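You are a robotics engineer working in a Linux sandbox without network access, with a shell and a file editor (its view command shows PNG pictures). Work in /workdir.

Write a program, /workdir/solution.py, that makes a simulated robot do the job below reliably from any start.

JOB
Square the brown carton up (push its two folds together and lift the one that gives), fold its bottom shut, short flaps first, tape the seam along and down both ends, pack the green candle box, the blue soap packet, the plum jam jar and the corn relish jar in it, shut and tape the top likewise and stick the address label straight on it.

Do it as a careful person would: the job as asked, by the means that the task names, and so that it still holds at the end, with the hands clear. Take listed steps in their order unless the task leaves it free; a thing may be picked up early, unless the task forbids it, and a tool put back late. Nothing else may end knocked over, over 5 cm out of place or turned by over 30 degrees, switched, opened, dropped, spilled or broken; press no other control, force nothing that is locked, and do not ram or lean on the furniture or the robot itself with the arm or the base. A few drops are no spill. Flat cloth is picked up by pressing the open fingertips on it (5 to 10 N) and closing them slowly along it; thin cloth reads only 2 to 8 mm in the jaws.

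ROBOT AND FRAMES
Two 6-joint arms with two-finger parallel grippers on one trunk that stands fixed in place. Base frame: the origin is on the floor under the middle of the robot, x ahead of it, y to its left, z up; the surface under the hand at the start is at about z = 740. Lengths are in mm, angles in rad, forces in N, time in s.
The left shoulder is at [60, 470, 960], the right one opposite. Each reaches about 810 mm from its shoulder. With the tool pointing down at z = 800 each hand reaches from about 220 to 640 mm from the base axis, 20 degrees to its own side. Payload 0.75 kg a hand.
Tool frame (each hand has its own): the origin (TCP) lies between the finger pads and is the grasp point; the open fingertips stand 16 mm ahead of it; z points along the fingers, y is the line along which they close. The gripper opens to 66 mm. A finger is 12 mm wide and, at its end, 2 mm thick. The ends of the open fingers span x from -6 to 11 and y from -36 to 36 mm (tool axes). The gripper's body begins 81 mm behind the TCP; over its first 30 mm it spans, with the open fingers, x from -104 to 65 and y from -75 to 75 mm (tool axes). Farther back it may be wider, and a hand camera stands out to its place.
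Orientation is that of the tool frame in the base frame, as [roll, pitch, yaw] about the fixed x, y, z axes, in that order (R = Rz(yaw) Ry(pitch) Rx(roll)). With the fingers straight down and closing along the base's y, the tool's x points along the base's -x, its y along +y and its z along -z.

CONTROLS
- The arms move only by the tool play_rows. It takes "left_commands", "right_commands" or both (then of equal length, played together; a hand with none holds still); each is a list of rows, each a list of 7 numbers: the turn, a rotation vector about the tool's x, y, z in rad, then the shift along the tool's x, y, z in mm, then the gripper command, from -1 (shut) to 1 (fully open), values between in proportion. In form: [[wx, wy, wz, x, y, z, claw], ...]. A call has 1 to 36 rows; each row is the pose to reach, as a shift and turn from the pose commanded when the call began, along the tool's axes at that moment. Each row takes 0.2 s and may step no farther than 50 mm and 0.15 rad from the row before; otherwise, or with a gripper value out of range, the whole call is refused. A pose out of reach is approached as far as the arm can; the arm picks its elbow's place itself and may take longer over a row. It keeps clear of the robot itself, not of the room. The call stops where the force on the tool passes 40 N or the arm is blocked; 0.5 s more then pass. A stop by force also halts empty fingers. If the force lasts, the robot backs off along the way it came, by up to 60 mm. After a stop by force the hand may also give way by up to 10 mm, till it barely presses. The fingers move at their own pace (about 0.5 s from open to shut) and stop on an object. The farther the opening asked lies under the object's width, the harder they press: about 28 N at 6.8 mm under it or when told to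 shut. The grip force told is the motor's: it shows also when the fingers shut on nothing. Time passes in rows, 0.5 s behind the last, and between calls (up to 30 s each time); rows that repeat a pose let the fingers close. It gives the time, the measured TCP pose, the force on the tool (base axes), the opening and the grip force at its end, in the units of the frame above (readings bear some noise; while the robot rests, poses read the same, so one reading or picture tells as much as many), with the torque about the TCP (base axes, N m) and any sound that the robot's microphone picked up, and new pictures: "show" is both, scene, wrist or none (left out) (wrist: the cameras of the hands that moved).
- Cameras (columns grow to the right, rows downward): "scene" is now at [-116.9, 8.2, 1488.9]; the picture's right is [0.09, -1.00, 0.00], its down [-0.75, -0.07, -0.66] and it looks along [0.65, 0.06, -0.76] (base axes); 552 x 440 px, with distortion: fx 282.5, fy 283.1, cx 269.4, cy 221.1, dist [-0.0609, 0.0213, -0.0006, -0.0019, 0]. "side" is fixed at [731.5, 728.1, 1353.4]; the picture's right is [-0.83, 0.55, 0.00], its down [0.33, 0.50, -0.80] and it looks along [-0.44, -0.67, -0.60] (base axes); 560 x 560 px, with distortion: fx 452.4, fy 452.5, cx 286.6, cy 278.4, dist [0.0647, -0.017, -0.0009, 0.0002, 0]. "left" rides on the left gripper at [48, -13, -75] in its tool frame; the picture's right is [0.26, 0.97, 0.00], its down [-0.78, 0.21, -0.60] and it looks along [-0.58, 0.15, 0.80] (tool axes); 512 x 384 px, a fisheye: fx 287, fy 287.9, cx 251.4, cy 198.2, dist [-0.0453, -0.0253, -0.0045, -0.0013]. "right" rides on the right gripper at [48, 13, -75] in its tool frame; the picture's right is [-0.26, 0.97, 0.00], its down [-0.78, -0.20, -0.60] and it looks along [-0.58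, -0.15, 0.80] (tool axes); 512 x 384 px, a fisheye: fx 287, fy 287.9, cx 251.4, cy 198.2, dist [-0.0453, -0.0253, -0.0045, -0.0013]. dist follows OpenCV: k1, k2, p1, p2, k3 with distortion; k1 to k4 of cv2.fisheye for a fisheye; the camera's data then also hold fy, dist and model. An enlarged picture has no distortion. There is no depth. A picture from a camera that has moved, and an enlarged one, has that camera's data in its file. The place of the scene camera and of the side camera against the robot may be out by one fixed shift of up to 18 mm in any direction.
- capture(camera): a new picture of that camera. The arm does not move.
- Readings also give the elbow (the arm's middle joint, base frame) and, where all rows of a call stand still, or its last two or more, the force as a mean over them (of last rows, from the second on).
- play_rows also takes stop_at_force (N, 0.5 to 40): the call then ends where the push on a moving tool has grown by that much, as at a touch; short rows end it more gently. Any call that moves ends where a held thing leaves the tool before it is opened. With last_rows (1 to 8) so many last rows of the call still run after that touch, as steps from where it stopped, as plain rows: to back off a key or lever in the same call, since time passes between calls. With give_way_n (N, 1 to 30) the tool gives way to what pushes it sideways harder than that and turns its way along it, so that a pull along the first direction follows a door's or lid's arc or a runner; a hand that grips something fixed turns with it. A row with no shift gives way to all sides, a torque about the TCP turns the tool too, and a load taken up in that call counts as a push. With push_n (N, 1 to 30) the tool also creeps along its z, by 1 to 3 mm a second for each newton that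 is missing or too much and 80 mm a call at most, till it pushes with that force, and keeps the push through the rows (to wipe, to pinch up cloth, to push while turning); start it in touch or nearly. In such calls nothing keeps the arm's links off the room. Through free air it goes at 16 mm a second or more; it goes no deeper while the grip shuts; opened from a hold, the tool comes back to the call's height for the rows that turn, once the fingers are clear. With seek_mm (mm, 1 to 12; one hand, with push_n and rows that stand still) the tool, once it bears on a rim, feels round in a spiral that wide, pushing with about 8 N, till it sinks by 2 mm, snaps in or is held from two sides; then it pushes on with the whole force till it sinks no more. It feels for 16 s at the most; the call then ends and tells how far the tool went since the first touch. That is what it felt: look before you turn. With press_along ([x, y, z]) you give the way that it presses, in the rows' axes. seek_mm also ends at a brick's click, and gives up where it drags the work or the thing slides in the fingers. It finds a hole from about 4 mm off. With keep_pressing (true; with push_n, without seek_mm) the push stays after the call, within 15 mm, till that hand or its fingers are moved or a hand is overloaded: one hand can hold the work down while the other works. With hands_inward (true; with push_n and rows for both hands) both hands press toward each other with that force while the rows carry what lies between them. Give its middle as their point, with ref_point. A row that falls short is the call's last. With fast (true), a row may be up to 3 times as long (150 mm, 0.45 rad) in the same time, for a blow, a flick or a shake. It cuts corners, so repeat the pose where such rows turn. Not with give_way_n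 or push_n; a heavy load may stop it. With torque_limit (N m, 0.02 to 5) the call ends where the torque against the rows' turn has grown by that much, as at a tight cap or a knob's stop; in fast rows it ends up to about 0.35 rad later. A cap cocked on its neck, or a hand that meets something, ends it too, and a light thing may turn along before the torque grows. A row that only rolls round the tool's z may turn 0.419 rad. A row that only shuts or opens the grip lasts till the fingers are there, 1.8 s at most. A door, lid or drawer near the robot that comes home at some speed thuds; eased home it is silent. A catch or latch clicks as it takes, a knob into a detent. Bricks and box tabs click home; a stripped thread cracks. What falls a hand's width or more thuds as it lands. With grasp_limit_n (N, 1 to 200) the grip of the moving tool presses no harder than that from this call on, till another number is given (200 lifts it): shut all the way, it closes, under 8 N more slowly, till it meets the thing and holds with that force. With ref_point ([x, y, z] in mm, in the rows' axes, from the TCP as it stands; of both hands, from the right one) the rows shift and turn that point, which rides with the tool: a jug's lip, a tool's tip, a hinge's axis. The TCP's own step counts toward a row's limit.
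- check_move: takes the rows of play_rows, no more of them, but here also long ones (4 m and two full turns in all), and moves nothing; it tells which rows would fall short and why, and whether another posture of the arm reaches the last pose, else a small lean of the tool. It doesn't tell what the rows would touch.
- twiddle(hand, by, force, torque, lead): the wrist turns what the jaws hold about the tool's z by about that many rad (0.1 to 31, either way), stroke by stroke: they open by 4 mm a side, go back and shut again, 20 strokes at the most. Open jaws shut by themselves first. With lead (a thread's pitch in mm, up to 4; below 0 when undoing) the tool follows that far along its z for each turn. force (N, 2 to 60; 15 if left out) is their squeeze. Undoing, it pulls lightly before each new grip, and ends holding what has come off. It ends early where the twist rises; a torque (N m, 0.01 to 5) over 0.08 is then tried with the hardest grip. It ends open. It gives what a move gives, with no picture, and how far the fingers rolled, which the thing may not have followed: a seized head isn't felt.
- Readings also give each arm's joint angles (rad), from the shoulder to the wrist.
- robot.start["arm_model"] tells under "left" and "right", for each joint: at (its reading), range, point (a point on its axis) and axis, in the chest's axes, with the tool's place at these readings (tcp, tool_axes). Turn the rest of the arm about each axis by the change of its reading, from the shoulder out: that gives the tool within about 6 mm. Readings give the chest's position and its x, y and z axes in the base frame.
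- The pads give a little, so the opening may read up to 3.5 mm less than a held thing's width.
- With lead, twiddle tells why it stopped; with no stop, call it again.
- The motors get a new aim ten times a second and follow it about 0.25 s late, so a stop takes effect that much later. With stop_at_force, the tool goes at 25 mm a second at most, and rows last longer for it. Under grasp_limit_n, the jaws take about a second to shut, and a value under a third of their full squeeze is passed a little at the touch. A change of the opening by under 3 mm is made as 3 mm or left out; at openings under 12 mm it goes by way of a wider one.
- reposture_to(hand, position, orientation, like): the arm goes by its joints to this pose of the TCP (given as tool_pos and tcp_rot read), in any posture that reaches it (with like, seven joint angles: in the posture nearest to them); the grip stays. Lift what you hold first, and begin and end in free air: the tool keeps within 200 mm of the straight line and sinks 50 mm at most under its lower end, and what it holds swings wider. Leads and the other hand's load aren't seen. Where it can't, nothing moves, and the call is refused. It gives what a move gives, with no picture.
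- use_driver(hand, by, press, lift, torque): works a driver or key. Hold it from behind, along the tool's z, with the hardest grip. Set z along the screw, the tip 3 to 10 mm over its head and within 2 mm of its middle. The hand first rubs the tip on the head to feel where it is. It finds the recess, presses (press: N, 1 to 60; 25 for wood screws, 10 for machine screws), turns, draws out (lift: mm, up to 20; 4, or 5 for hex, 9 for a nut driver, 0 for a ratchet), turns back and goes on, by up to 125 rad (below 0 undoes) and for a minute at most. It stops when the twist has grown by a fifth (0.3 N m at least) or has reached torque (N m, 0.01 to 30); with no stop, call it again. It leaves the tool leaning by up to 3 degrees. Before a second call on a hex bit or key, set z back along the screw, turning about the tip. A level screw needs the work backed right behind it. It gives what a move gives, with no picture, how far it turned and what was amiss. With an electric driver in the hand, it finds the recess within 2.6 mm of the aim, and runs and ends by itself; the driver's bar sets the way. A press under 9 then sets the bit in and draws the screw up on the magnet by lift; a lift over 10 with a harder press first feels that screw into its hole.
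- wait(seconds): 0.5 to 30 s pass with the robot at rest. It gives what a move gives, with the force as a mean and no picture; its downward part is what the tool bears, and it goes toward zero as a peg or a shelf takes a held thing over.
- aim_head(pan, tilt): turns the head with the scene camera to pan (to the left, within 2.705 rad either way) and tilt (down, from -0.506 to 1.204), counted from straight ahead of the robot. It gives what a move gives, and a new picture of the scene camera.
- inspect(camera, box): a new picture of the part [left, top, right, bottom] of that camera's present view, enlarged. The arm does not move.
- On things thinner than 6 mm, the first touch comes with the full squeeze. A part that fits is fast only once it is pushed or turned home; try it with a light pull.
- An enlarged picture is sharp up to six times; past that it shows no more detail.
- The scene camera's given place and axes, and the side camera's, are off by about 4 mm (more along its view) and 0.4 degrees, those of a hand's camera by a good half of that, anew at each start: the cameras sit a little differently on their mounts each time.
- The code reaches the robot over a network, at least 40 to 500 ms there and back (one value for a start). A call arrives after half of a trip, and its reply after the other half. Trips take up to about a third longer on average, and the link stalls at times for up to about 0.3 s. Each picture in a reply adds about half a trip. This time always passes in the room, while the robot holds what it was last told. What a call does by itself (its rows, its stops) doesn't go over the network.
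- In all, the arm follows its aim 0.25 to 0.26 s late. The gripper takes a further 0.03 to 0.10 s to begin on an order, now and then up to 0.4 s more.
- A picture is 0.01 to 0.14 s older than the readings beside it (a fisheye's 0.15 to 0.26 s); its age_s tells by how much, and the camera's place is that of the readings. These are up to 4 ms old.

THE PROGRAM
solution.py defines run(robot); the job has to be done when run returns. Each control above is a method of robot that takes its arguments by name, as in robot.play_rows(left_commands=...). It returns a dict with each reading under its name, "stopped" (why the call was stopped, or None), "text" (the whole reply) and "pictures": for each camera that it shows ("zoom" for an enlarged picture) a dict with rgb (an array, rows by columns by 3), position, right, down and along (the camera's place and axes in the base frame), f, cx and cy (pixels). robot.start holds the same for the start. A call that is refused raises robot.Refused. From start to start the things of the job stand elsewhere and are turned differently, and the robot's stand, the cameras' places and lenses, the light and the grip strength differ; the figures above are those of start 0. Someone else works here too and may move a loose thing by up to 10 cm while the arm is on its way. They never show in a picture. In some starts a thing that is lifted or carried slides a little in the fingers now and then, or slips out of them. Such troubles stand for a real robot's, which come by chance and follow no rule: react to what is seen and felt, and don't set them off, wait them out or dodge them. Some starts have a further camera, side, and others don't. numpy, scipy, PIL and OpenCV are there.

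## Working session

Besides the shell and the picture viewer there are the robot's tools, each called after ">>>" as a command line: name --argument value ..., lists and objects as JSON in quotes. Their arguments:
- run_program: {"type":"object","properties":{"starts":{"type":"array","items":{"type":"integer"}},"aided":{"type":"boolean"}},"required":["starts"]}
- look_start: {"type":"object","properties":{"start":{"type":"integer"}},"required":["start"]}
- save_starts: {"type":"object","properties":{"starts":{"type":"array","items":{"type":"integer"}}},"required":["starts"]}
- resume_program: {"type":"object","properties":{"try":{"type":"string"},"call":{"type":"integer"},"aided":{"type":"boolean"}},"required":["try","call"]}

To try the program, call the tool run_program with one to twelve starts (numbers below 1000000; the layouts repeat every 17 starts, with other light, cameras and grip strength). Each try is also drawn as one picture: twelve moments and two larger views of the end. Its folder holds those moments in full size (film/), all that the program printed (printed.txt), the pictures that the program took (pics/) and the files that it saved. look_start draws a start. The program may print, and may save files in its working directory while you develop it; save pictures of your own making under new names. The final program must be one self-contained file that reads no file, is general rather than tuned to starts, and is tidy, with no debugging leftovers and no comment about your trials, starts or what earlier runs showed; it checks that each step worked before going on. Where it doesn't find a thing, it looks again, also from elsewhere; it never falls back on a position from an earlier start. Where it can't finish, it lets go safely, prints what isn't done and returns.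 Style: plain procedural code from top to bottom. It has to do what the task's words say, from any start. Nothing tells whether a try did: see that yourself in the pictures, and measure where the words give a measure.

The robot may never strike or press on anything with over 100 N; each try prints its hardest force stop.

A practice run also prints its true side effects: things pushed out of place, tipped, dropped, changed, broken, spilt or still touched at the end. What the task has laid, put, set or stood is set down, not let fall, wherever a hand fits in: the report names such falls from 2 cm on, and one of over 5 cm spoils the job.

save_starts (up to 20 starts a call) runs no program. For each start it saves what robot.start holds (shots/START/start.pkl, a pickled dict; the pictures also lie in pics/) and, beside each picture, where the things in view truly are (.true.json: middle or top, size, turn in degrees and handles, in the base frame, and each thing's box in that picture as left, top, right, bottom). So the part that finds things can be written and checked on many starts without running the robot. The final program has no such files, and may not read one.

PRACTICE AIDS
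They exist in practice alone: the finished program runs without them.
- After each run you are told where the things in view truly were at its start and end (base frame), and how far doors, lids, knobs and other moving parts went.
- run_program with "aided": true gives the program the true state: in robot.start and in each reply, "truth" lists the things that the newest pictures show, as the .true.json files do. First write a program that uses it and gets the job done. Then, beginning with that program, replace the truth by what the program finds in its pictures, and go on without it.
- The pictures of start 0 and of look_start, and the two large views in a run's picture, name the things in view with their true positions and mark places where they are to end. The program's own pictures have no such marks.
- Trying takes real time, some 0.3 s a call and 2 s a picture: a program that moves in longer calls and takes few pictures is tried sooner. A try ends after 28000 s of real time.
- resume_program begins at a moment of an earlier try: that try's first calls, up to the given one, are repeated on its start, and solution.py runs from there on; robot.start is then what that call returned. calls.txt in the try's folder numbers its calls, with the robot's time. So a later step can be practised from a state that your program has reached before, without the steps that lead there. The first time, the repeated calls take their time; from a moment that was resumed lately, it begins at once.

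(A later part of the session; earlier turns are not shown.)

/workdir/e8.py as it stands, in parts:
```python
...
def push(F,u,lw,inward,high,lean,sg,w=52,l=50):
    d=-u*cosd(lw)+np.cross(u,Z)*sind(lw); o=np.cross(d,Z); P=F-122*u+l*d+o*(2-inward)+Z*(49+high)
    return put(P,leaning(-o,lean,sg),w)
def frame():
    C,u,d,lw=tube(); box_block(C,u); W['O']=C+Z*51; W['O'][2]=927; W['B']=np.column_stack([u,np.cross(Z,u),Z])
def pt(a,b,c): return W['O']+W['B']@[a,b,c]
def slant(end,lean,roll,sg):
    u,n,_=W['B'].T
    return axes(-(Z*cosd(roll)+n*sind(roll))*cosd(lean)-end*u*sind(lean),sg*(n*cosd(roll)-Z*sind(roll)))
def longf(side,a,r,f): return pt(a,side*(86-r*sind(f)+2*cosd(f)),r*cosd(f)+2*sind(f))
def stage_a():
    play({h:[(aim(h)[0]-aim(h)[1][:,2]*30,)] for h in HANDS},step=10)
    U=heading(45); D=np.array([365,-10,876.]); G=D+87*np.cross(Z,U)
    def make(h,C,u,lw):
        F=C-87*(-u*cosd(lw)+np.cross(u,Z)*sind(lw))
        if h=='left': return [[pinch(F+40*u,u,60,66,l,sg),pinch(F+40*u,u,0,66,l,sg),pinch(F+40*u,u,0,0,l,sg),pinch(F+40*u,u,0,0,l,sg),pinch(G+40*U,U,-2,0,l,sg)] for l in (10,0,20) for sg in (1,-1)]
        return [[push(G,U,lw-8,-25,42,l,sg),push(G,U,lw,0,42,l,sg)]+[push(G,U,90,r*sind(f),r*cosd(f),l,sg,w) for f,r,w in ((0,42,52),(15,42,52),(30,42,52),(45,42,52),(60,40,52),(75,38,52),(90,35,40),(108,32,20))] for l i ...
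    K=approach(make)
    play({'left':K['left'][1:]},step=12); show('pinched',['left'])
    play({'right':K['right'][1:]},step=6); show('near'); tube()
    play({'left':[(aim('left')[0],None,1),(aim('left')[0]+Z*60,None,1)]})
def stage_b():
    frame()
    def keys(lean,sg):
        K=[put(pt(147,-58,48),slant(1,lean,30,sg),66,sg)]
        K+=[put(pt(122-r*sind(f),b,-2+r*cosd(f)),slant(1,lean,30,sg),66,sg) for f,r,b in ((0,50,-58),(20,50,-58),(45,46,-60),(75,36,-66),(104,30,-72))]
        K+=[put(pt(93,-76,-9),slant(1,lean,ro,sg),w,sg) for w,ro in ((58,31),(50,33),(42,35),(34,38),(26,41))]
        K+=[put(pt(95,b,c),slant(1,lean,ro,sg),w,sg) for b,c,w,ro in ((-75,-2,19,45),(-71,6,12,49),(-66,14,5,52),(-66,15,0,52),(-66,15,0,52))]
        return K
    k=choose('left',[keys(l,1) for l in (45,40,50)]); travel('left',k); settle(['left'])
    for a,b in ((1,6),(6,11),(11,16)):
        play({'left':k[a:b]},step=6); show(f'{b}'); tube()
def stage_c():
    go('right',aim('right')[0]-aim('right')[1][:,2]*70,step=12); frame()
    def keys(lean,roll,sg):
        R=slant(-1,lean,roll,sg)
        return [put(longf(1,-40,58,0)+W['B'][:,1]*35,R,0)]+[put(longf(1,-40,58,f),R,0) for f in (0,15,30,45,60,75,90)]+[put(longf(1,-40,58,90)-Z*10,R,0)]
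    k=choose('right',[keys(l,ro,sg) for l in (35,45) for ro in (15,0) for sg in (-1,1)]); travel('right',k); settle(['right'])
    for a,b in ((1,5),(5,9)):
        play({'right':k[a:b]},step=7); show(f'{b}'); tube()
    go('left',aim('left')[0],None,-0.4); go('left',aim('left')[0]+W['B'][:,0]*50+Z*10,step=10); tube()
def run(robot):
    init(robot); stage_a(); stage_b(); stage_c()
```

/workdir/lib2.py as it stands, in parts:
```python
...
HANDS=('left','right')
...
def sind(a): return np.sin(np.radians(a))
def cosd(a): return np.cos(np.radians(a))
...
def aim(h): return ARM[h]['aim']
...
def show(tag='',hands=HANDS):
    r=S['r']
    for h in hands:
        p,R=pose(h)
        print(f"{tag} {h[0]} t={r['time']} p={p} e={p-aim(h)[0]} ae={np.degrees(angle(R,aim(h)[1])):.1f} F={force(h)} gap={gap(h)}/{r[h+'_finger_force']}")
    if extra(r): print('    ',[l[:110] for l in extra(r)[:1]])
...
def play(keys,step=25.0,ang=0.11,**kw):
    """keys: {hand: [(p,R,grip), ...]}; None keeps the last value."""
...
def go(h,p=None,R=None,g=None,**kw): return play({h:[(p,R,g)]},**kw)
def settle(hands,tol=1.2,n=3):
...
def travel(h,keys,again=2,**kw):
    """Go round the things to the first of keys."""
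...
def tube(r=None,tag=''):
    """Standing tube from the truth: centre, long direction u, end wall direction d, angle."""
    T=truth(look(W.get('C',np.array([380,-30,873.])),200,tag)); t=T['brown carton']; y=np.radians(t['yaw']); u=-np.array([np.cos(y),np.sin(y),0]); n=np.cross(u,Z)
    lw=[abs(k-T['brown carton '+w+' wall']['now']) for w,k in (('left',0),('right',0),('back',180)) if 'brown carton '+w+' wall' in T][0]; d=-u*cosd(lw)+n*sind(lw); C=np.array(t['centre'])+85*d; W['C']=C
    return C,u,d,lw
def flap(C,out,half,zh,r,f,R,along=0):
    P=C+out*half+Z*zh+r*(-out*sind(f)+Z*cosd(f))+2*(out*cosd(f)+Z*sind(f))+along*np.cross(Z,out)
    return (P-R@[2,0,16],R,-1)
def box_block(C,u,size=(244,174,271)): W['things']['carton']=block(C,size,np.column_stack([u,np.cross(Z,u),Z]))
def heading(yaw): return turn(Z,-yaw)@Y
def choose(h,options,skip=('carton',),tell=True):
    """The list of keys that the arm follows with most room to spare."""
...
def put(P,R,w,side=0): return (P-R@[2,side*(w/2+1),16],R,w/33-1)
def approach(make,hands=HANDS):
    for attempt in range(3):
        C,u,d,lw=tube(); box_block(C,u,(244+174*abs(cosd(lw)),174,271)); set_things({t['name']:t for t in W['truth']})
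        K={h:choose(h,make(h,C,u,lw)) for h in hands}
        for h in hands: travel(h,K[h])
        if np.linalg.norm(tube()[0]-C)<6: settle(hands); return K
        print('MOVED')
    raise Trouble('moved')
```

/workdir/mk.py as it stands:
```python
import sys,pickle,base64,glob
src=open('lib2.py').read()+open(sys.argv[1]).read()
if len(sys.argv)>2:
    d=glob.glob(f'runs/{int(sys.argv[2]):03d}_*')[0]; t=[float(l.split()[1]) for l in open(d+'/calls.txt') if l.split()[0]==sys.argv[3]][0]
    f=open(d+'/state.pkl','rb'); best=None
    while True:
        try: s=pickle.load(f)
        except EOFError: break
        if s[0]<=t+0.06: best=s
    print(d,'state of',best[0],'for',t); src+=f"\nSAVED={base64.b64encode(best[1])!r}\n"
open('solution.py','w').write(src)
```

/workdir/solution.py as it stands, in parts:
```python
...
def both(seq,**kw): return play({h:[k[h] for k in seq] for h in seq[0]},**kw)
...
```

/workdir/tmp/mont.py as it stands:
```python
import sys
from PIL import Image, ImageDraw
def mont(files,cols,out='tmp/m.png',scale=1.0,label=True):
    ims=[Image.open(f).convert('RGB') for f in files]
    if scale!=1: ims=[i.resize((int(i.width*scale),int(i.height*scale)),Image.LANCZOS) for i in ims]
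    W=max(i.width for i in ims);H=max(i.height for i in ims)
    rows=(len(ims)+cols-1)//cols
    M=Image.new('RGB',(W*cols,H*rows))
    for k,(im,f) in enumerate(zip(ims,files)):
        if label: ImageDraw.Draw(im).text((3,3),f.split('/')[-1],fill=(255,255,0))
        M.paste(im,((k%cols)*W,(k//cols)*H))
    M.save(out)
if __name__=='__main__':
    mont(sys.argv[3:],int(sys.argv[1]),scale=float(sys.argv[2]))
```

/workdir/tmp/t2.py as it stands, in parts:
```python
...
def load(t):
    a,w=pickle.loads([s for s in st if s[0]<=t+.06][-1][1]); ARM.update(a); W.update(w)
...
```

```bash
cd /workdir && python3 - <<'E'
s=open('e8.py').read()
s=s.replace("""    K=approach(make)
    play({'left':K['left'][1:]},step=12); show('pinched',['left'])
""","""    K=approach(make,['left'])
    play({'left':K['left'][1:]},step=12); show('pinched',['left'])
    K=approach(make,['right'])
""")
s=s.replace("""        return [[push(G,U,lw-8,-25,42,l,sg),push(G,U,lw,0,42,l,sg)]+[push(G,U,90,""","""        return [[push(F,u,lw-8,-25,42,l,sg),push(F,u,lw,0,42,l,sg)]+[push(F,u,90,""")
s=s.replace("play({h:[(aim(h)[0]-aim(h)[1][:,2]*30,)] for h in HANDS},step=10)","play({h:[(aim(h)[0]-aim(h)[1][:,2]*50,)] for h in HANDS},step=10)")
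open('e8.py','w').write(s)
s=open('lib2.py').read()
s=s.replace("box_block(C,u,(244+174*abs(cosd(lw)),174,271));","box_block(C,u,(244+174*abs(cosd(lw)),174*sind(lw),271));")
open('lib2.py','w').write(s)
E
python3 mk.py e8.py 038 47 && python3 dry.py 3 | tail -1
```

```text
runs/038_start3 state of 108.3 for 108.4
DRY done 30 calls 60.3 s
```

>>> resume_program --try "038_start3" --call 47 --aided true

```text
start 3: the program crashed; ended at 145 s after 15 calls; force stops 0; side effects: farm carton right bottom is still touched; picture: runs/043_start3/film.png
truly, at the start (base frame, mm): brown carton middle [415.0, 5.0, 742.0], turned -90.0 degrees; green candle box middle [415.0, 325.0, 760.0], turned 98.0 degrees; brown carton inside top [370.0, 5.0, 828.0], turned -90.0 degrees; blue soap packet middle [410.0, 198.0, 755.0], turned -4.0 degrees; plum jam jar middle [311.0, 368.0, 773.0], turned 159.0 degrees; corn relish jar middle [305.0, 205.0, 773.0], turned -90.0 degrees; address label middle [495.0, -400.0, 815.0], turned -90.0 degrees; red tape gun middle [550.0, 306.0, 769.0], turned -82.0 degrees; brown carton front bottom flap middle [321.0, 5.0, 742.0], turned to 0.0 degrees (shut 90.0, open 0.0); brown carton left bottom flap middle [325.0, 40.0, 749.0], turned to 0.0 degrees (shut 90.0, open 0.0); brown carton back bottom flap middle [321.0, -165.0, 752.0], turned to 0.0 degrees (shut 90.0, open 0.0); brown carton left wall middle [415.0, 40.0, 749.0], turned to 2.0 degrees (shut 90.0, open 0.0); brown carton back wall middle [415.0, -165.0, 752.0], turned to 178.0 degrees (shut 90.0, open 0.0); brown carton left top flap middle [505.0, 40.0, 749.0], turned to 0.0 degrees (shut 90.0, open 0.0); brown carton front top flap middle [509.0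, 5.0, 742.0], turned to 0.0 degrees (shut 90.0, open 0.0); brown carton back top flap middle [509.0, -165.0, 752.0], turned to 0.0 degrees (shut 90.0, open 0.0)
truly, at the end (base frame, mm): brown carton middle [310.0, 62.0, 876.0], turned -137.0 degrees; green candle box middle [415.0, 325.0, 760.0], turned 98.0 degrees; brown carton inside top [370.0, -1.0, 921.0], turned -137.0 degrees; blue soap packet middle [468.0, 235.0, 755.0], turned -4.0 degrees; plum jam jar middle [311.0, 368.0, 773.0], turned 159.0 degrees; corn relish jar middle [305.0, 205.0, 773.0], turned -90.0 degrees; address label middle [495.0, -400.0, 815.0], turned -90.0 degrees; brown carton right bottom flap middle [309.0, -58.0, 943.0], turned to 62.5 degrees (shut 90.0, open 0.0); brown carton right wall middle [282.0, -84.0, 876.0], turned to 90.6 degrees (shut 90.0, open 0.0); brown carton front bottom flap middle [310.0, 62.0, 970.0], turned to 0.1 degrees (shut 90.0, open 0.0); brown carton left bottom flap middle [459.0, 83.0, 966.0], turned to -0.0 degrees (shut 90.0, open 0.0); brown carton right top flap middle [282.0, -84.0, 787.0], turned to -0.0 degrees (shut 90.0, open 0.0); brown carton back bottom flap middle [431.0, -63.0, 970.0], turned to 0.0 degrees (shut 90.0, open 0.0); brown carton back wall middle [431.0, -63.0, 876.0], turned to 89.4 degrees (shut 90.0, open 0.0); brown carton front top flap middle [311.0, 61.0, 783.0], turned to 1.2 degrees (shut 90.0, open 0.0); brown carton left wall middle [459.0, 83.0, 877.0], turned to 90.6 degrees (shut 90.0, open 0.0)
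truly, parts that move: brown carton front bottom flap turns from 90 (shut) to 0 (open) degrees: 0 at the start, -0.4 to 0.2 on the way, 0.1 at the end; brown carton left bottom flap turns from 90 (shut) to 0 (open) degrees: 0 at the start, 0 to 0 on the way, -0 at the end; brown carton back bottom flap turns from 90 (shut) to 0 (open) degrees: 0 at the start, 0 to 0 on the way, 0 at the end; brown carton left wall turns from 90 (shut) to 0 (open) degrees: 2 at the start, 2 to 91.3 on the way, 90.6 at the end; brown carton back wall turns from 90 (shut) to 0 (open) degrees: 178 at the start, 88.7 to 178 on the way, 89.4 at the end; brown carton left top flap turns from 90 (shut) to 0 (open) degrees: 0 at the start, 0 to 0 on the way, -0 at the end; brown carton front top flap turns from 90 (shut) to 0 (open) degrees: 0 at the start, 0 to 1.2 on the way, 1.2 at the end; brown carton back top flap turns from 90 (shut) to 0 (open) degrees: 0 at the start, 0 to 0.4 on the way, 0.4 at the end
 TRUTH c=[279.0, 56.0, 876.0] yaw=-127.0 tilt=90 z=[826.0, 927.0]  bbf=0 bw=105 lbf=-0 ltf=-0 lw=75 rbf=-0 rtf=-0 rw=75
left option 1 margin 0.54 clear 161 q4 1.42
 TRUTH c=[279.0, 56.0, 876.0] yaw=-127.0 tilt=90 z=[826.0, 927.0]  bbf=0 btf=0 bw=105 fbf=0 lbf=-0 lw=75 rbf=-0 rtf=-0 rw=75
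pinched l t=120.9 p=[ 331.3   81.6 1004.8] e=[-1.   1.2  2.7] ae=0.8 F=[-5.   4.9 -0.8] gap=2.3/23.8
 TRUTH c=[302.0, 52.0, 876.0] yaw=-137.0 tilt=90 z=[826.0, 927.0]  bbf=0 btf=0 bw=110 fbf=-0 lbf=-0 lw=70 rbf=-0 rtf=-0 rw=70
right option 2 margin 0.69 clear 77 q4 0.42
 TRUTH c=[302.0, 52.0, 876.0] yaw=-137.0 tilt=90 z=[826.0, 927.0]  bbf=0 bw=111 fbf=-0 ftf=-0 lbf=-0 lw=69 rbf=-0 rtf=-0 rw=69
near l t=142.9 p=[ 341.5   89.2 1004.4] e=[9.2 8.8 2.3] ae=1.2 F=[1.  8.3 4.1] gap=2.3/23.9
near r t=142.9 p=[262.6 -48.6 949.9] e=[ 3.   4.7 22.1] ae=3.1 F=[ 1.5  0.3 17. ] gap=20.7/0.0
 TRUTH c=[311.0, 61.0, 876.0] yaw=-137.0 tilt=90 z=[826.0, 927.0]  bbf=0 bw=89 fbf=0 ftf=1 lbf=-0 lw=91 rbf=62 rtf=-0 rw=91
 TRUTH c=[311.0, 62.0, 876.0] yaw=-137.0 tilt=90 z=[826.0, 927.0]  bbf=0 bw=89 fbf=0 ftf=1 lbf=-0 lw=91 rbf=62 rtf=-0 rw=91
Traceback (most recent call last):
  File "solution.py", line 370, in run
    init(robot); stage_a(); stage_b(); stage_c()
                            ~~~~~~~^^
  File "solution.py", line 357, in stage_b
    k=choose('left',[keys(l,1) for l in (45,40,50)]); travel('left',k); settle(['left'])
  File "solution.py", line 313, in choose
    if best is None: raise Trouble(f'the {h} hand cannot reach {options[0][0][0]}')
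                     ^^^^^^^^^^^^^^^^^^^^^^^^^^^^^^^^^^^^^^^^^^^^^^^^^^^^^^^^^^^^^^
<run_path>.Trouble: the left hand cannot reach [ 542.8   49.1 1000.6]
```

```bash
cd /workdir && ls runs/043_start3/pics && cat runs/043_start3/calls.txt | tail -16 && python3 tmp/mont.py 2 1.0 $(ls runs/043_start3/pics/*zoom.png | tail -2) runs/043_start3/film/10*.png runs/043_start3/film/11*.png
```

```text
070_zoom.json
070_zoom.png
072_zoom.json
072_zoom.png
075_zoom.json
075_zoom.png
078_zoom.json
078_zoom.png
082_zoom.json
082_zoom.png
086_zoom.json
086_zoom.png
089_zoom.json
089_zoom.png
47 108.4 s inspect
48 110.2 s play_rows
49 110.3 s inspect
50 116.4 s play_rows
51 116.5 s inspect
52 117.5 s play_rows
53 120.9 s play_rows
54 121.1 s inspect
55 130.0 s play_rows
56 136.4 s play_rows
57 136.6 s inspect
58 137.5 s play_rows
59 142.9 s play_rows
60 143.1 s inspect
61 145.0 s play_rows
62 145.2 s inspect
```

View /workdir/tmp/m.png

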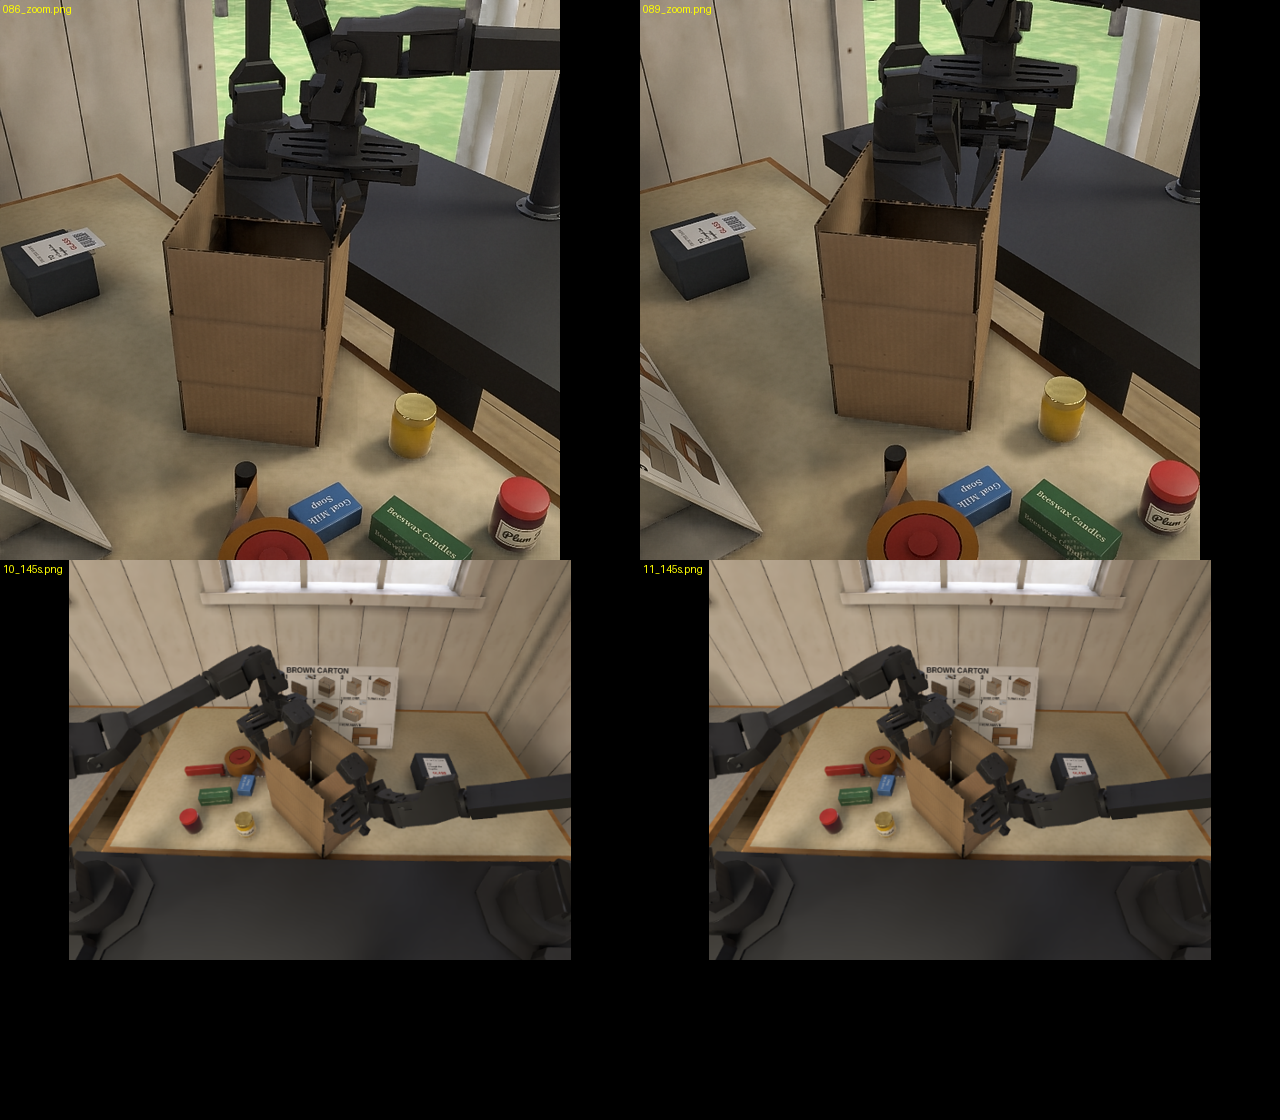

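```bash
cd /workdir
python3 - <<'E'
s=open('e8.py').read()
s=s.replace("U=heading(45); D=np.array([365,-10,876.])","U=heading(37); D=np.array([362,-12,876.])")
s=s.replace("push(F,u,lw-8,-25,42,l,sg),push(F,u,lw,0,42,l,sg)]","push(F,u,lw-8,-25,36,l,sg),push(F,u,lw,0,36,l,sg)]")
s=s.replace("[push(F,u,90,r*sind(f),r*cosd(f),l,sg,w) for f,r,w in ((0,42,52),(15,42,52),(30,42,52),(45,42,52),(60,40,52),(75,38,52),(90,35,40),(108,32,20))] for l in (50,55,45)",
 "[push(F,u,90,r*sind(f)+e,r*cosd(f),l,sg,w,ll) for f,r,w,e,ll in ((0,36,52,3,50),(15,42,52,6,50),(30,50,52,8,50),(45,55,40,8,58),(60,55,28,6,68),(75,52,16,4,78),(90,48,0,2,80),(105,46,0,0,80))] for l in (50,55)")
s=s.replace("play({'right':K['right'][1:]},step=6); show('near'); tube()","play({'right':K['right'][1:]},step=6); show('near'); settle(['right']); show('near'); tube()")
a=s.index("def stage_b"); b=s.index("def run")
s=s[:a]+'''def stage_b():
    frame()
    def keys(lean,sg):
        K=[put(pt(145,-52,62),slant(1,lean-5,42,sg),66,sg)]
        K+=[put(pt(122-r*sind(f),b,-2+r*cosd(f)),slant(1,lean+dl,ro,sg),66,sg) for f,r,b,ro,dl in ((0,66,-52,42,-5),(20,66,-54,40,-5),(45,60,-58,36,0),(75,50,-64,32,0),(100,44,-70,30,0))]
        K+=[put(pt(79,-76,-10),slant(1,lean,ro,sg),w,sg) for w,ro in ((58,31),(50,33),(42,35),(34,39),(26,43))]
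        K+=[put(pt(82,b,c),slant(1,lean,ro,sg),w,sg) for b,c,w,ro in ((-75,-3,19,48),(-71,5,12,53),(-66,13,5,57),(-65,14,0,58),(-65,14,0,58))]
        return K
    k=choose('left',[keys(l,-1) for l in (45,42,48)]); travel('left',k); settle(['left'])
    for a,b in ((1,6),(6,11),(11,16)):
        play({'left':k[a:b]},step=6); settle(['left'],n=1); show(f'{b}'); tube()
def stage_c():
    go('right',aim('right')[0]-aim('right')[1][:,2]*70,step=12); frame()
    def keys(lean,roll,sg):
        R=slant(-1,lean,roll,sg)
        return [put(longf(-1,-30,62,50)+Z*35,R,0)]+[put(longf(-1,-30,62,f),R,0) for f in (50,56,75,90)]+[put(longf(-1,-30,62,90)-Z*14,R,0)]
    k=choose('right',[keys(l,ro,sg) for l in (45,50) for ro in (-15,0) for sg in (-1,1)]); travel('right',k); settle(['right'])
    play({'right':k[1:3]},step=7); show('took'); tube()
    go('left',aim('left')[0],None,-0.7); go('left',aim('left')[0]+W['B'][:,0]*60+Z*10,step=10); tube()
    play({'right':k[3:]},step=7); show('down'); tube()
'''+s[b:]
open('e8.py','w').write(s)
E
python3 mk.py e8.py 038 47 && python3 dry.py 3 | grep -v TRUTH | grep -E "option|DRY|Trouble"
```

```text
runs/038_start3 state of 108.3 for 108.4
left option 1 margin 0.54 clear 161 q4 1.42
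right option 1 margin 0.77 clear 73 q4 0.18
left option 0 margin 0.48 clear 134 q4 0.81
right option 1 margin 1.02 clear 118 q4 0.23
DRY done 31 calls 62.1 s
```

>>> resume_program --try "038_start3" --call 47 --aided true

```text
start 3: the program ran to its end; ended at 191 s after 45 calls; force stops 1, the hardest at 42 N; side effects: farm carton back bottom is still touched; picture: runs/044_start3/film.png
truly, at the start (base frame, mm): brown carton middle [415.0, 5.0, 742.0], turned -90.0 degrees; green candle box middle [415.0, 325.0, 760.0], turned 98.0 degrees; brown carton inside top [370.0, 5.0, 828.0], turned -90.0 degrees; blue soap packet middle [410.0, 198.0, 755.0], turned -4.0 degrees; plum jam jar middle [311.0, 368.0, 773.0], turned 159.0 degrees; corn relish jar middle [305.0, 205.0, 773.0], turned -90.0 degrees; address label middle [495.0, -400.0, 815.0], turned -90.0 degrees; red tape gun middle [550.0, 306.0, 769.0], turned -82.0 degrees; brown carton front bottom flap middle [321.0, 5.0, 742.0], turned to 0.0 degrees (shut 90.0, open 0.0); brown carton left bottom flap middle [325.0, 40.0, 749.0], turned to 0.0 degrees (shut 90.0, open 0.0); brown carton back bottom flap middle [321.0, -165.0, 752.0], turned to 0.0 degrees (shut 90.0, open 0.0); brown carton left wall middle [415.0, 40.0, 749.0], turned to 2.0 degrees (shut 90.0, open 0.0); brown carton back wall middle [415.0, -165.0, 752.0], turned to 178.0 degrees (shut 90.0, open 0.0); brown carton left top flap middle [505.0, 40.0, 749.0], turned to 0.0 degrees (shut 90.0, open 0.0); brown carton front top flap middle [509.0, 5.0, 742.0], turned to 0.0 degrees (shut 90.0, open 0.0); brown carton back top flap middle [509.0, -165.0, 752.0], turned to 0.0 degrees (shut 90.0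, open 0.0)
truly, at the end (base frame, mm): brown carton middle [271.0, 7.0, 876.0], turned -132.0 degrees; green candle box middle [415.0, 325.0, 760.0], turned 98.0 degrees; brown carton inside top [335.0, -51.0, 921.0], turned -132.0 degrees; blue soap packet middle [468.0, 235.0, 755.0], turned -4.0 degrees; plum jam jar middle [311.0, 368.0, 773.0], turned 159.0 degrees; corn relish jar middle [305.0, 205.0, 773.0], turned -90.0 degrees; address label middle [495.0, -400.0, 815.0], turned -90.0 degrees; brown carton right bottom flap middle [280.0, -112.0, 936.0], turned to 72.1 degrees (shut 90.0, open 0.0); brown carton back bottom flap middle [395.0, -109.0, 970.0], turned to 4.7 degrees (shut 90.0, open 0.0); brown carton left bottom flap middle [416.0, 37.0, 966.0], turned to 0.6 degrees (shut 90.0, open 0.0); brown carton left wall middle [417.0, 38.0, 876.0], turned to 89.0 degrees (shut 90.0, open 0.0); brown carton front bottom flap middle [270.0, 8.0, 970.0], turned to -1.3 degrees (shut 90.0, open 0.0); brown carton back wall middle [398.0, -112.0, 876.0], turned to 91.0 degrees (shut 90.0, open 0.0); brown carton right wall middle [252.0, -142.0, 876.0], turned to 89.0 degrees (shut 90.0, open 0.0); brown carton left top flap middle [417.0, 38.0, 787.0], turned to 0.0 degrees (shut 90.0, open 0.0); brown carton back top flap middle [397.0, -112.0, 783.0], turned to 0.1 degrees (shut 90.0, open 0.0)
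truly, parts that move: brown carton front bottom flap turns from 90 (shut) to 0 (open) degrees: 0 at the start, -1.7 to 0.2 on the way, -1.3 at the end; brown carton left bottom flap turns from 90 (shut) to 0 (open) degrees: 0 at the start, 0 to 0.6 on the way, 0.6 at the end; brown carton back bottom flap turns from 90 (shut) to 0 (open) degrees: 0 at the start, -1.4 to 4.7 on the way, 4.7 at the end; brown carton left wall turns from 90 (shut) to 0 (open) degrees: 2 at the start, 2 to 89 on the way, 89 at the end; brown carton back wall turns from 90 (shut) to 0 (open) degrees: 178 at the start, 91 to 178 on the way, 91 at the end; brown carton left top flap turns from 90 (shut) to 0 (open) degrees: 0 at the start, 0 to 0 on the way, 0 at the end; brown carton front top flap turns from 90 (shut) to 0 (open) degrees: 0 at the start, 0 to 3.1 on the way, 3.1 at the end; brown carton back top flap turns from 90 (shut) to 0 (open) degrees: 0 at the start, -0.1 to 0.1 on the way, 0.1 at the end
 p=[295.1 -80.6 924.4] e=[ 0.6 -2.8  0.5] ae=0.2 F=[2.6 4.7 2.1] gap=0.0/19.1
 TRUTH c=[296.0, 41.0, 876.0] yaw=-128.0 tilt=90 z=[826.0, 927.0]  bbf=-1 bw=92 fbf=-1 ftf=3 lbf=-0 lw=88 rbf=113 rtf=-0 rw=88
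 TRUTH c=[295.0, 41.0, 877.0] yaw=-128.0 tilt=90 z=[826.0, 928.0]  bbf=-1 btf=-0 bw=92 fbf=-1 ftf=3 lbf=-0 rbf=113 rtf=-0 rw=88
left option 0 margin 0.36 clear 132 q4 0.85
6 l t=166.5 p=[486.3  -1.  943.4] e=[-1.2  0.7 -2. ] ae=0.6 F=[ 2.  -1.5  1.1] gap=65.9/0.1
6 r t=166.5 p=[294.8 -82.4 922.2] e=[ 0.3 -4.6 -1.7] ae=0.4 F=[2.1 3.5 0.6] gap=0.0/18.9
 TRUTH c=[289.0, 5.0, 876.0] yaw=-139.0 tilt=90 z=[826.0, 927.0]  bbf=-1 bw=92 fbf=-1 lbf=0 ltf=0 lw=88 rbf=102 rtf=-0 rw=88
11 l t=169.2 p=[477.3   8.3 937.3] e=[1.8 0.2 1.4] ae=0.8 F=[-0.1  0.  -3. ] gap=25.7/0.1
11 r t=169.2 p=[294.8 -82.4 922.2] e=[ 0.3 -4.6 -1.7] ae=0.4 F=[2.1 3.8 0.7] gap=0.0/19.1
 TRUTH c=[289.0, 5.0, 876.0] yaw=-139.0 tilt=90 z=[826.0, 927.0]  bbf=-1 bw=92 fbf=-1 lbf=0 ltf=0 lw=88 rbf=102 rtf=-0 rw=88
16 l t=172.6 p=[458.8  23.4 949.8] e=[-0.5 -1.1  1.2] ae=0.6 F=[-3.8  4.   0.3] gap=0.0/17.8
16 r t=172.6 p=[294.8 -82.4 922.2] e=[ 0.3 -4.6 -1.7] ae=0.4 F=[ 2.4  2.8 -0.2] gap=0.0/18.9
 TRUTH c=[273.0, 7.0, 876.0] yaw=-133.0 tilt=90 z=[826.0, 927.0]  bbf=-1 bw=92 fbf=-1 lbf=1 ltf=0 lw=88 rbf=102 rtf=-0 rw=88
 TRUTH c=[270.0, 5.0, 876.0] yaw=-133.0 tilt=90 z=[826.0, 927.0]  bbf=-1 bw=92 fbf=-1 lbf=1 ltf=0 lw=88 rbf=86 rtf=-0 rw=88
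right option 3 margin 0.89 clear 105 q4 0.19
took l t=185.3 p=[457.1  21.9 949.6] e=[-2.2 -2.6  1. ] ae=0.7 F=[-3.6  2.9  0.3] gap=0.0/17.1
took r t=185.3 p=[ 328.5 -109.9  974.2] e=[-0.2 -0.9 -1.9] ae=0.3 F=[0.6 0.3 1.6] gap=0.0/19.2
 TRUTH c=[270.0, 5.0, 876.0] yaw=-133.0 tilt=90 z=[826.0, 927.0]  bbf=-1 btf=0 bw=92 fbf=-1 lbf=1 ltf=0 lw=88 rbf=86 rw=88
 TRUTH c=[270.0, 5.0, 876.0] yaw=-133.0 tilt=90 z=[826.0, 927.0]  bbf=-1 btf=0 bw=92 fbf=-1 lbf=1 ltf=0 lw=88 rbf=86 rw=88
!! 191.2 ['stopped in row 8 (right hand): the force on the tool passed its limit at 42 N (the readings are from after the stop); the commanded pose is now the measured one']
down l t=191.2 p=[498.4  65.9 958.5] e=[-1.9 -2.5 -0.1] ae=0.6 F=[ 0.   0.5 -0.2] gap=10.1/0.0
down r t=191.2 p=[325.6 -96.3 975.4] e=[0. 0. 0.] ae=0.0 F=[1.4 0.  4.7] gap=0.0/0.0
     ['stopped in row 8 (right hand): the force on the tool passed its limit at 42 N (the readings are from after the']
 TRUTH c=[271.0, 7.0, 876.0] yaw=-132.0 tilt=90 z=[826.0, 927.0]  bbf=5 btf=0 bw=91 fbf=-1 lbf=1 ltf=0 lw=89 rbf=72 rw=89
```

```bash
cd /workdir && head -16 runs/044_start3/printed.txt; sed -n 48,75p runs/044_start3/calls.txt | tr '\n' ';'
```

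```text
 TRUTH c=[279.0, 56.0, 876.0] yaw=-127.0 tilt=90 z=[826.0, 927.0]  bbf=0 bw=105 lbf=-0 ltf=-0 lw=75 rbf=-0 rtf=-0 rw=75
left option 1 margin 0.54 clear 161 q4 1.42
 TRUTH c=[279.0, 56.0, 876.0] yaw=-127.0 tilt=90 z=[826.0, 927.0]  bbf=0 btf=0 bw=105 fbf=0 lbf=-0 lw=75 rbf=-0 rtf=-0 rw=75
pinched l t=120.9 p=[ 316.    75.1 1004.3] e=[-1.1  2.2  2.2] ae=0.4 F=[-4.7  5.3 -1.4] gap=2.3/23.8
 TRUTH c=[291.0, 42.0, 876.0] yaw=-129.0 tilt=90 z=[826.0, 927.0]  bbf=0 bw=109 fbf=-0 ftf=0 lbf=-0 lw=71 rbf=-0 rtf=-0 rw=71
right option 1 margin 0.74 clear 76 q4 0.19
 TRUTH c=[291.0, 41.0, 876.0] yaw=-129.0 tilt=90 z=[826.0, 927.0]  bbf=0 bw=109 fbf=-0 ftf=0 lbf=-0 lw=71 rbf=-0 rtf=-0 rw=71
near l t=143.0 p=[ 324.    79.4 1004.6] e=[6.9 6.5 2.5] ae=1.9 F=[-0.9  6.6  1.1] gap=2.7/24.1
near r t=143.0 p=[296.2 -76.  934.1] e=[ 1.7  1.8 10.2] ae=1.4 F=[2.2 1.9 8.3] gap=0.0/18.7
near l t=145.8 p=[ 319.    75.8 1004.1] e=[1.9 2.9 2. ] ae=1.0 F=[-2.5  3.  -1.1] gap=2.3/24.4
near r t=145.8 p=[295.1 -80.6 924.4] e=[ 0.6 -2.8  0.5] ae=0.2 F=[2.6 4.7 2.1] gap=0.0/19.1
 TRUTH c=[296.0, 41.0, 876.0] yaw=-128.0 tilt=90 z=[826.0, 927.0]  bbf=-1 bw=92 fbf=-1 ftf=3 lbf=-0 lw=88 rbf=113 rtf=-0 rw=88
 TRUTH c=[295.0, 41.0, 877.0] yaw=-128.0 tilt=90 z=[826.0, 928.0]  bbf=-1 btf=-0 bw=92 fbf=-1 ftf=3 lbf=-0 rbf=113 rtf=-0 rw=88
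left option 0 margin 0.36 clear 132 q4 0.85
6 l t=166.5 p=[486.3  -1.  943.4] e=[-1.2  0.7 -2. ] ae=0.6 F=[ 2.  -1.5  1.1] gap=65.9/0.1
6 r t=166.5 p=[294.8 -82.4 922.2] e=[ 0.3 -4.6 -1.7] ae=0.4 F=[2.1 3.5 0.6] gap=0.0/18.9
48 110.4 s play_rows;49 110.5 s inspect;50 116.6 s play_rows;51 116.7 s inspect;52 117.7 s play_rows;53 120.9 s play_rows;54 121.1 s inspect;55 129.1 s play_rows;56 134.2 s play_rows;57 134.3 s inspect;58 135.2 s play_rows;59 136.1 s play_rows;60 143.0 s play_rows;61 143.9 s play_rows;62 144.9 s play_rows;63 145.8 s play_rows;64 146.0 s inspect;65 147.9 s play_rows;66 148.0 s inspect;67 153.6 s play_rows;68 158.7 s play_rows;69 159.5 s play_rows;70 160.4 s play_rows;71 165.6 s play_rows;72 166.5 s play_rows;73 166.6 s inspect;74 168.3 s play_rows;75 169.2 s play_rows;
```

```bash
cd /workdir
python3 - <<'E'
s=open('e8.py').read()
s=s.replace("((0,36,52,3,50),(15,42,52,6,50),(30,50,52,8,50),(45,55,40,8,58),(60,55,28,6,68),(75,52,16,4,78),(90,48,0,2,80),(105,46,0,0,80))","((0,36,52,3,50),(15,42,52,6,50),(30,50,52,8,54),(45,55,46,8,68),(60,55,40,4,84))")
s=s.replace("show('near'); settle(['right']); show('near'); tube()","show('near'); tube()")
a=s.index("def stage_b"); b=s.index("def stage_c")
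s=s[:a]+'''def short(end,r,f,lean,w,b=0,out=0): return put(pt(end*(120+out-r*sind(f)+2*cosd(f)),b,-4+r*cosd(f)+2*sind(f)),slant(end,lean,0,-end),w)
def stage_s():
    frame()
    k=choose('left',[[short(1,64,0,l,40,out=22)]+[short(1,r,f,l,40) for f,r in ((0,64),(20,64),(40,60),(60,55),(115,46))] for l in (40,35,45)]); travel('left',k); settle(['left'])
    play({'left':k[1:5]},step=7); show('far'); tube()
    both([{'left':short(1,r,f,42,w),'right':short(-1,r,f,50,w)} for f,r,w in ((75,52,30),(90,50,15),(105,48,0),(122,48,0))],step=7); show('both'); tube()
    both([{'left':short(1,48,80,42,0),'right':short(-1,46,104,50,0)},{'left':short(1,60,30,42,0,out=10),'right':short(-1,46,104,50,0)}],step=12)
def stage_b():
    frame()
    def keys(lean,sg):
        K=[put(pt(90,-45,66),slant(1,lean,32,sg),66,sg)]
        K+=[put(pt(a,b,c),slant(1,lean,30,sg),66,sg) for a,b,c in ((86,-62,60),(82,-64,25),(80,-70,-10))]
        K+=[put(pt(80,-76,-10),slant(1,lean,ro,sg),w,sg) for w,ro in ((58,31),(50,33),(42,35),(34,39),(26,43))]
        K+=[put(pt(82,b,c),slant(1,lean,ro,sg),w,sg) for b,c,w,ro in ((-75,-3,19,48),(-71,5,12,53),(-66,13,5,57),(-65,14,0,58),(-65,14,0,58))]
        return K
    k=keys(45,-1); play({'left':k[:2]},step=14); settle(['left'])
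    for a,b in ((2,4),(4,9),(9,14)):
        play({'left':k[a:b]},step=6); settle(['left'],n=1); show(f'{b}'); tube()
'''+s[b:]
s=s.replace("stage_a(); stage_b(); stage_c()","stage_a(); stage_s(); stage_b(); stage_c()")
open('e8.py','w').write(s)
E
python3 mk.py e8.py 044 53 && python3 - <<'E'
s=open('/workdir/solution.py').read()
s=s.replace("""    play({h:[(aim(h)[0]-aim(h)[1][:,2]*50,)] for h in HANDS},step=10)\n""","").replace("""    K=approach(make,['left'])
    play({'left':K['left'][1:]},step=12); show('pinched',['left'])
""","")
open('/workdir/solution.py','w').write(s)
E
python3 dry.py 3 | grep -E "option|DRY|Trouble"
```

```text
runs/044_start3 state of 120.9 for 120.9
right option 0 margin 0.72 clear 101 q4 0.19
left option 1 margin 0.50 clear 159 q4 1.36Traceback (most recent call last):
  File "/workdir/dry.py", line 50, in <module>
    try: M['run'](R)
         ~~~~~~~~^^^
  File "solution.py", line 374, in run
    init(robot); stage_a(); stage_s(); stage_b(); stage_c()
                                       ~~~~~~~^^
  File "solution.py", line 363, in stage_b
    play({'left':k[a:b]},step=6); settle(['left'],n=1); show(f'{b}'); tube()
    ~~~~^^^^^^^^^^^^^^^^^^^^^^^^
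  File "solution.py", line 102, in play
    if q is None or np.abs(q-a['q']).max()>0.7: raise Trouble(f'{h} hand cannot reach {p} z={R[:,2].round(2).tolist()} from {a["q"].round(2).tolist()} {None if q is None else q.round(2).tolist()}')
                                                ^^^^^^^^^^^^^^^^^^^^^^^^^^^^^^^^^^^^^^^^^^^^^^^^^^^^^^^^^^^^^^^^^^^^^^^^^^^^^^^^^^^^^^^^^^^^^^^^^^^^^^^^^^^^^^^^^^^^^^^^^^^^^^^^^^^^^^^^^^^^^^^^^^^^^
<run_path>.Trouble: left hand cannot reach [441.3   2.8 947.6] z=[0.01, -0.91, -0.41] from [0.64, 0.6, 1.47, 1.41, 0.83, -2.94] [0.64, 0.58, 1.51, -1.68, -0.82, 0.12]
```

>>> resume_program --try "044_start3" --call 53 --aided true

```text
start 3: the program crashed; ended at 155 s after 15 calls; force stops 0; side effects: farm carton right bottom is still touched; farm carton left bottom is still touched; picture: runs/045_start3/film.png
truly, at the start (base frame, mm): brown carton middle [415.0, 5.0, 742.0], turned -90.0 degrees; green candle box middle [415.0, 325.0, 760.0], turned 98.0 degrees; brown carton inside top [370.0, 5.0, 828.0], turned -90.0 degrees; blue soap packet middle [410.0, 198.0, 755.0], turned -4.0 degrees; plum jam jar middle [311.0, 368.0, 773.0], turned 159.0 degrees; corn relish jar middle [305.0, 205.0, 773.0], turned -90.0 degrees; address label middle [495.0, -400.0, 815.0], turned -90.0 degrees; red tape gun middle [550.0, 306.0, 769.0], turned -82.0 degrees; brown carton front bottom flap middle [321.0, 5.0, 742.0], turned to 0.0 degrees (shut 90.0, open 0.0); brown carton left bottom flap middle [325.0, 40.0, 749.0], turned to 0.0 degrees (shut 90.0, open 0.0); brown carton back bottom flap middle [321.0, -165.0, 752.0], turned to 0.0 degrees (shut 90.0, open 0.0); brown carton left wall middle [415.0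, 40.0, 749.0], turned to 2.0 degrees (shut 90.0, open 0.0); brown carton back wall middle [415.0, -165.0, 752.0], turned to 178.0 degrees (shut 90.0, open 0.0); brown carton left top flap middle [505.0, 40.0, 749.0], turned to 0.0 degrees (shut 90.0, open 0.0); brown carton front top flap middle [509.0, 5.0, 742.0], turned to 0.0 degrees (shut 90.0, open 0.0); brown carton back top flap middle [509.0, -165.0, 752.0], turned to 0.0 degrees (shut 90.0, open 0.0)
truly, at the end (base frame, mm): brown carton middle [277.0, 75.0, 876.0], turned -94.0 degrees; green candle box middle [415.0, 325.0, 760.0], turned 98.0 degrees; brown carton inside top [364.0, 69.0, 921.0], turned -94.0 degrees; blue soap packet middle [468.0, 235.0, 755.0], turned -4.0 degrees; plum jam jar middle [311.0, 368.0, 773.0], turned 159.0 degrees; corn relish jar middle [288.0, 220.0, 773.0], turned -118.0 degrees; address label middle [495.0, -400.0, 815.0], turned -90.0 degrees; brown carton right bottom flap middle [346.0, -89.0, 962.0], turned to 25.0 degrees (shut 90.0, open 0.0); brown carton right wall middle [334.0, -103.0, 876.0], turned to 52.4 degrees (shut 90.0, open 0.0); brown carton left bottom flap middle [349.0, 137.0, 966.0], turned to 5.4 degrees (shut 90.0, open 0.0); brown carton back bottom flap middle [420.0, -38.0, 969.0], turned to -14.7 degrees (shut 90.0, open 0.0); brown carton left wall middle [352.0, 140.0, 876.0], turned to 52.4 degrees (shut 90.0, open 0.0); brown carton back wall middle [409.0, -37.0, 876.0], turned to 127.6 degrees (shut 90.0, open 0.0); brown carton front bottom flap middle [276.0, 75.0, 970.0], turned to -1.5 degrees (shut 90.0, open 0.0); brown carton right top flap middle [334.0, -102.0, 787.0], turned to -0.0 degrees (shut 90.0, open 0.0);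 brown carton left top flap middle [352.0, 140.0, 787.0], turned to 0.0 degrees (shut 90.0, open 0.0)
truly, parts that move: brown carton front bottom flap turns from 90 (shut) to 0 (open) degrees: 0 at the start, -1.9 to 0.2 on the way, -1.5 at the end; brown carton left bottom flap turns from 90 (shut) to 0 (open) degrees: 0 at the start, 0 to 5.4 on the way, 5.4 at the end; brown carton back bottom flap turns from 90 (shut) to 0 (open) degrees: 0 at the start, -14.8 to 0 on the way, -14.7 at the end; brown carton left wall turns from 90 (shut) to 0 (open) degrees: 2 at the start, 2 to 83 on the way, 52.4 at the end; brown carton back wall turns from 90 (shut) to 0 (open) degrees: 178 at the start, 97 to 178 on the way, 127.6 at the end; brown carton left top flap turns from 90 (shut) to 0 (open) degrees: 0 at the start, 0 to 0 on the way, 0 at the end; brown carton front top flap turns from 90 (shut) to 0 (open) degrees: 0 at the start, -1.9 to 0.3 on the way, -1.6 at the end; brown carton back top flap turns from 90 (shut) to 0 (open) degrees: 0 at the start, 0 to 0.1 on the way, 0.1 at the end
rw=71
right option 0 margin 0.72 clear 101 q4 0.19
 TRUTH c=[291.0, 41.0, 876.0] yaw=-129.0 tilt=90 z=[826.0, 927.0]  bbf=0 bw=109 fbf=-0 ftf=0 lbf=-0 lw=71 rbf=-0 rtf=-0 rw=71
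near l t=143.8 p=[ 327.1   82.  1004.1] e=[10.   9.1  2. ] ae=2.4 F=[ 1.8  6.3 -2.6] gap=3.5/23.9
near r t=143.8 p=[296.  -69.2 971.7] e=[-6.8  4.7  7.4] ae=1.6 F=[-7.7 -0.8  8.1] gap=41.0/1.0
 TRUTH c=[309.0, 44.0, 876.0] yaw=-121.0 tilt=90 z=[826.0, 927.0]  bbf=-4 bw=97 fbf=-2 ftf=-2 lbf=-0 lw=83 rbf=45 rtf=-0 rw=83
 TRUTH c=[329.0, 62.0, 876.0] yaw=-120.0 tilt=90 z=[826.0, 927.0]  bbf=-3 bw=102 fbf=-2 ftf=-2 lbf=-0 lw=78 rbf=25 rtf=-0 rw=78
left option 1 margin 0.53 clear 140 q4 1.32
far l t=154.5 p=[438.4  80.4 968.8] e=[5.7 5.1 2.3] ae=1.0 F=[3.9 2.2 5.5] gap=40.2/0.0
far r t=154.5 p=[303.6 -75.5 964.6] e=[ 0.8 -1.6  0.3] ae=0.5 F=[-1.6 -1.9  2.4] gap=40.6/0.9
 TRUTH c=[277.0, 75.0, 876.0] yaw=-94.0 tilt=90 z=[826.0, 927.0]  bbf=-15 bw=128 fbf=-2 lbf=5 ltf=0 lw=52 rbf=25 rtf=-0 rw=52
Traceback (most recent call last):
  File "solution.py", line 374, in run
    init(robot); stage_a(); stage_s(); stage_b(); stage_c()
                            ~~~~~~~^^
  File "solution.py", line 351, in stage_s
    both([{'left':short(1,r,f,42,w),'right':short(-1,r,f,50,w)} for f,r,w in ((75,52,30),(90,50,15),(105,48,0),(122,48,0))],step=7); show('both'); tube()
    ~~~~^^^^^^^^^^^^^^^^^^^^^^^^^^^^^^^^^^^^^^^^^^^^^^^^^^^^^^^^^^^^^^^^^^^^^^^^^^^^^^^^^^^^^^^^^^^^^^^^^^^^^^^^^^^^^^^^^^^^^^^^^^^
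  File "solution.py", line 213, in both
    def both(seq,**kw): return play({h:[k[h] for k in seq] for h in seq[0]},**kw)
                               ~~~~^^^^^^^^^^^^^^^^^^^^^^^^^^^^^^^^^^^^^^^^^^^^^^
  File "solution.py", line 102, in play
    if q is None or np.abs(q-a['q']).max()>0.7: raise Trouble(f'{h} hand cannot reach {p} z={R[:,2].round(2).tolist()} from {a["q"].round(2).tolist()} {None if q is None else q.round(2).tolist()}')
                                                ^^^^^^^^^^^^^^^^^^^^^^^^^^^^^^^^^^^^^^^^^^^^^^^^^^^^^^^^^^^^^^^^^^^^^^^^^^^^^^^^^^^^^^^^^^^^^^^^^^^^^^^^^^^^^^^^^^^^^^^^^^^^^^^^^^^^^^^^^^^^^^^^^^^^^
<run_path>.Trouble: right hand cannot reach [333.3 -68.4 955.5] z=[0.42, 0.64, -0.64] from [0.99, 0.07, 2.1, 2.99, -0.1, -2.97] [0.97, 0.09, 2.09, 0.17, 0.1, -0.19]
```

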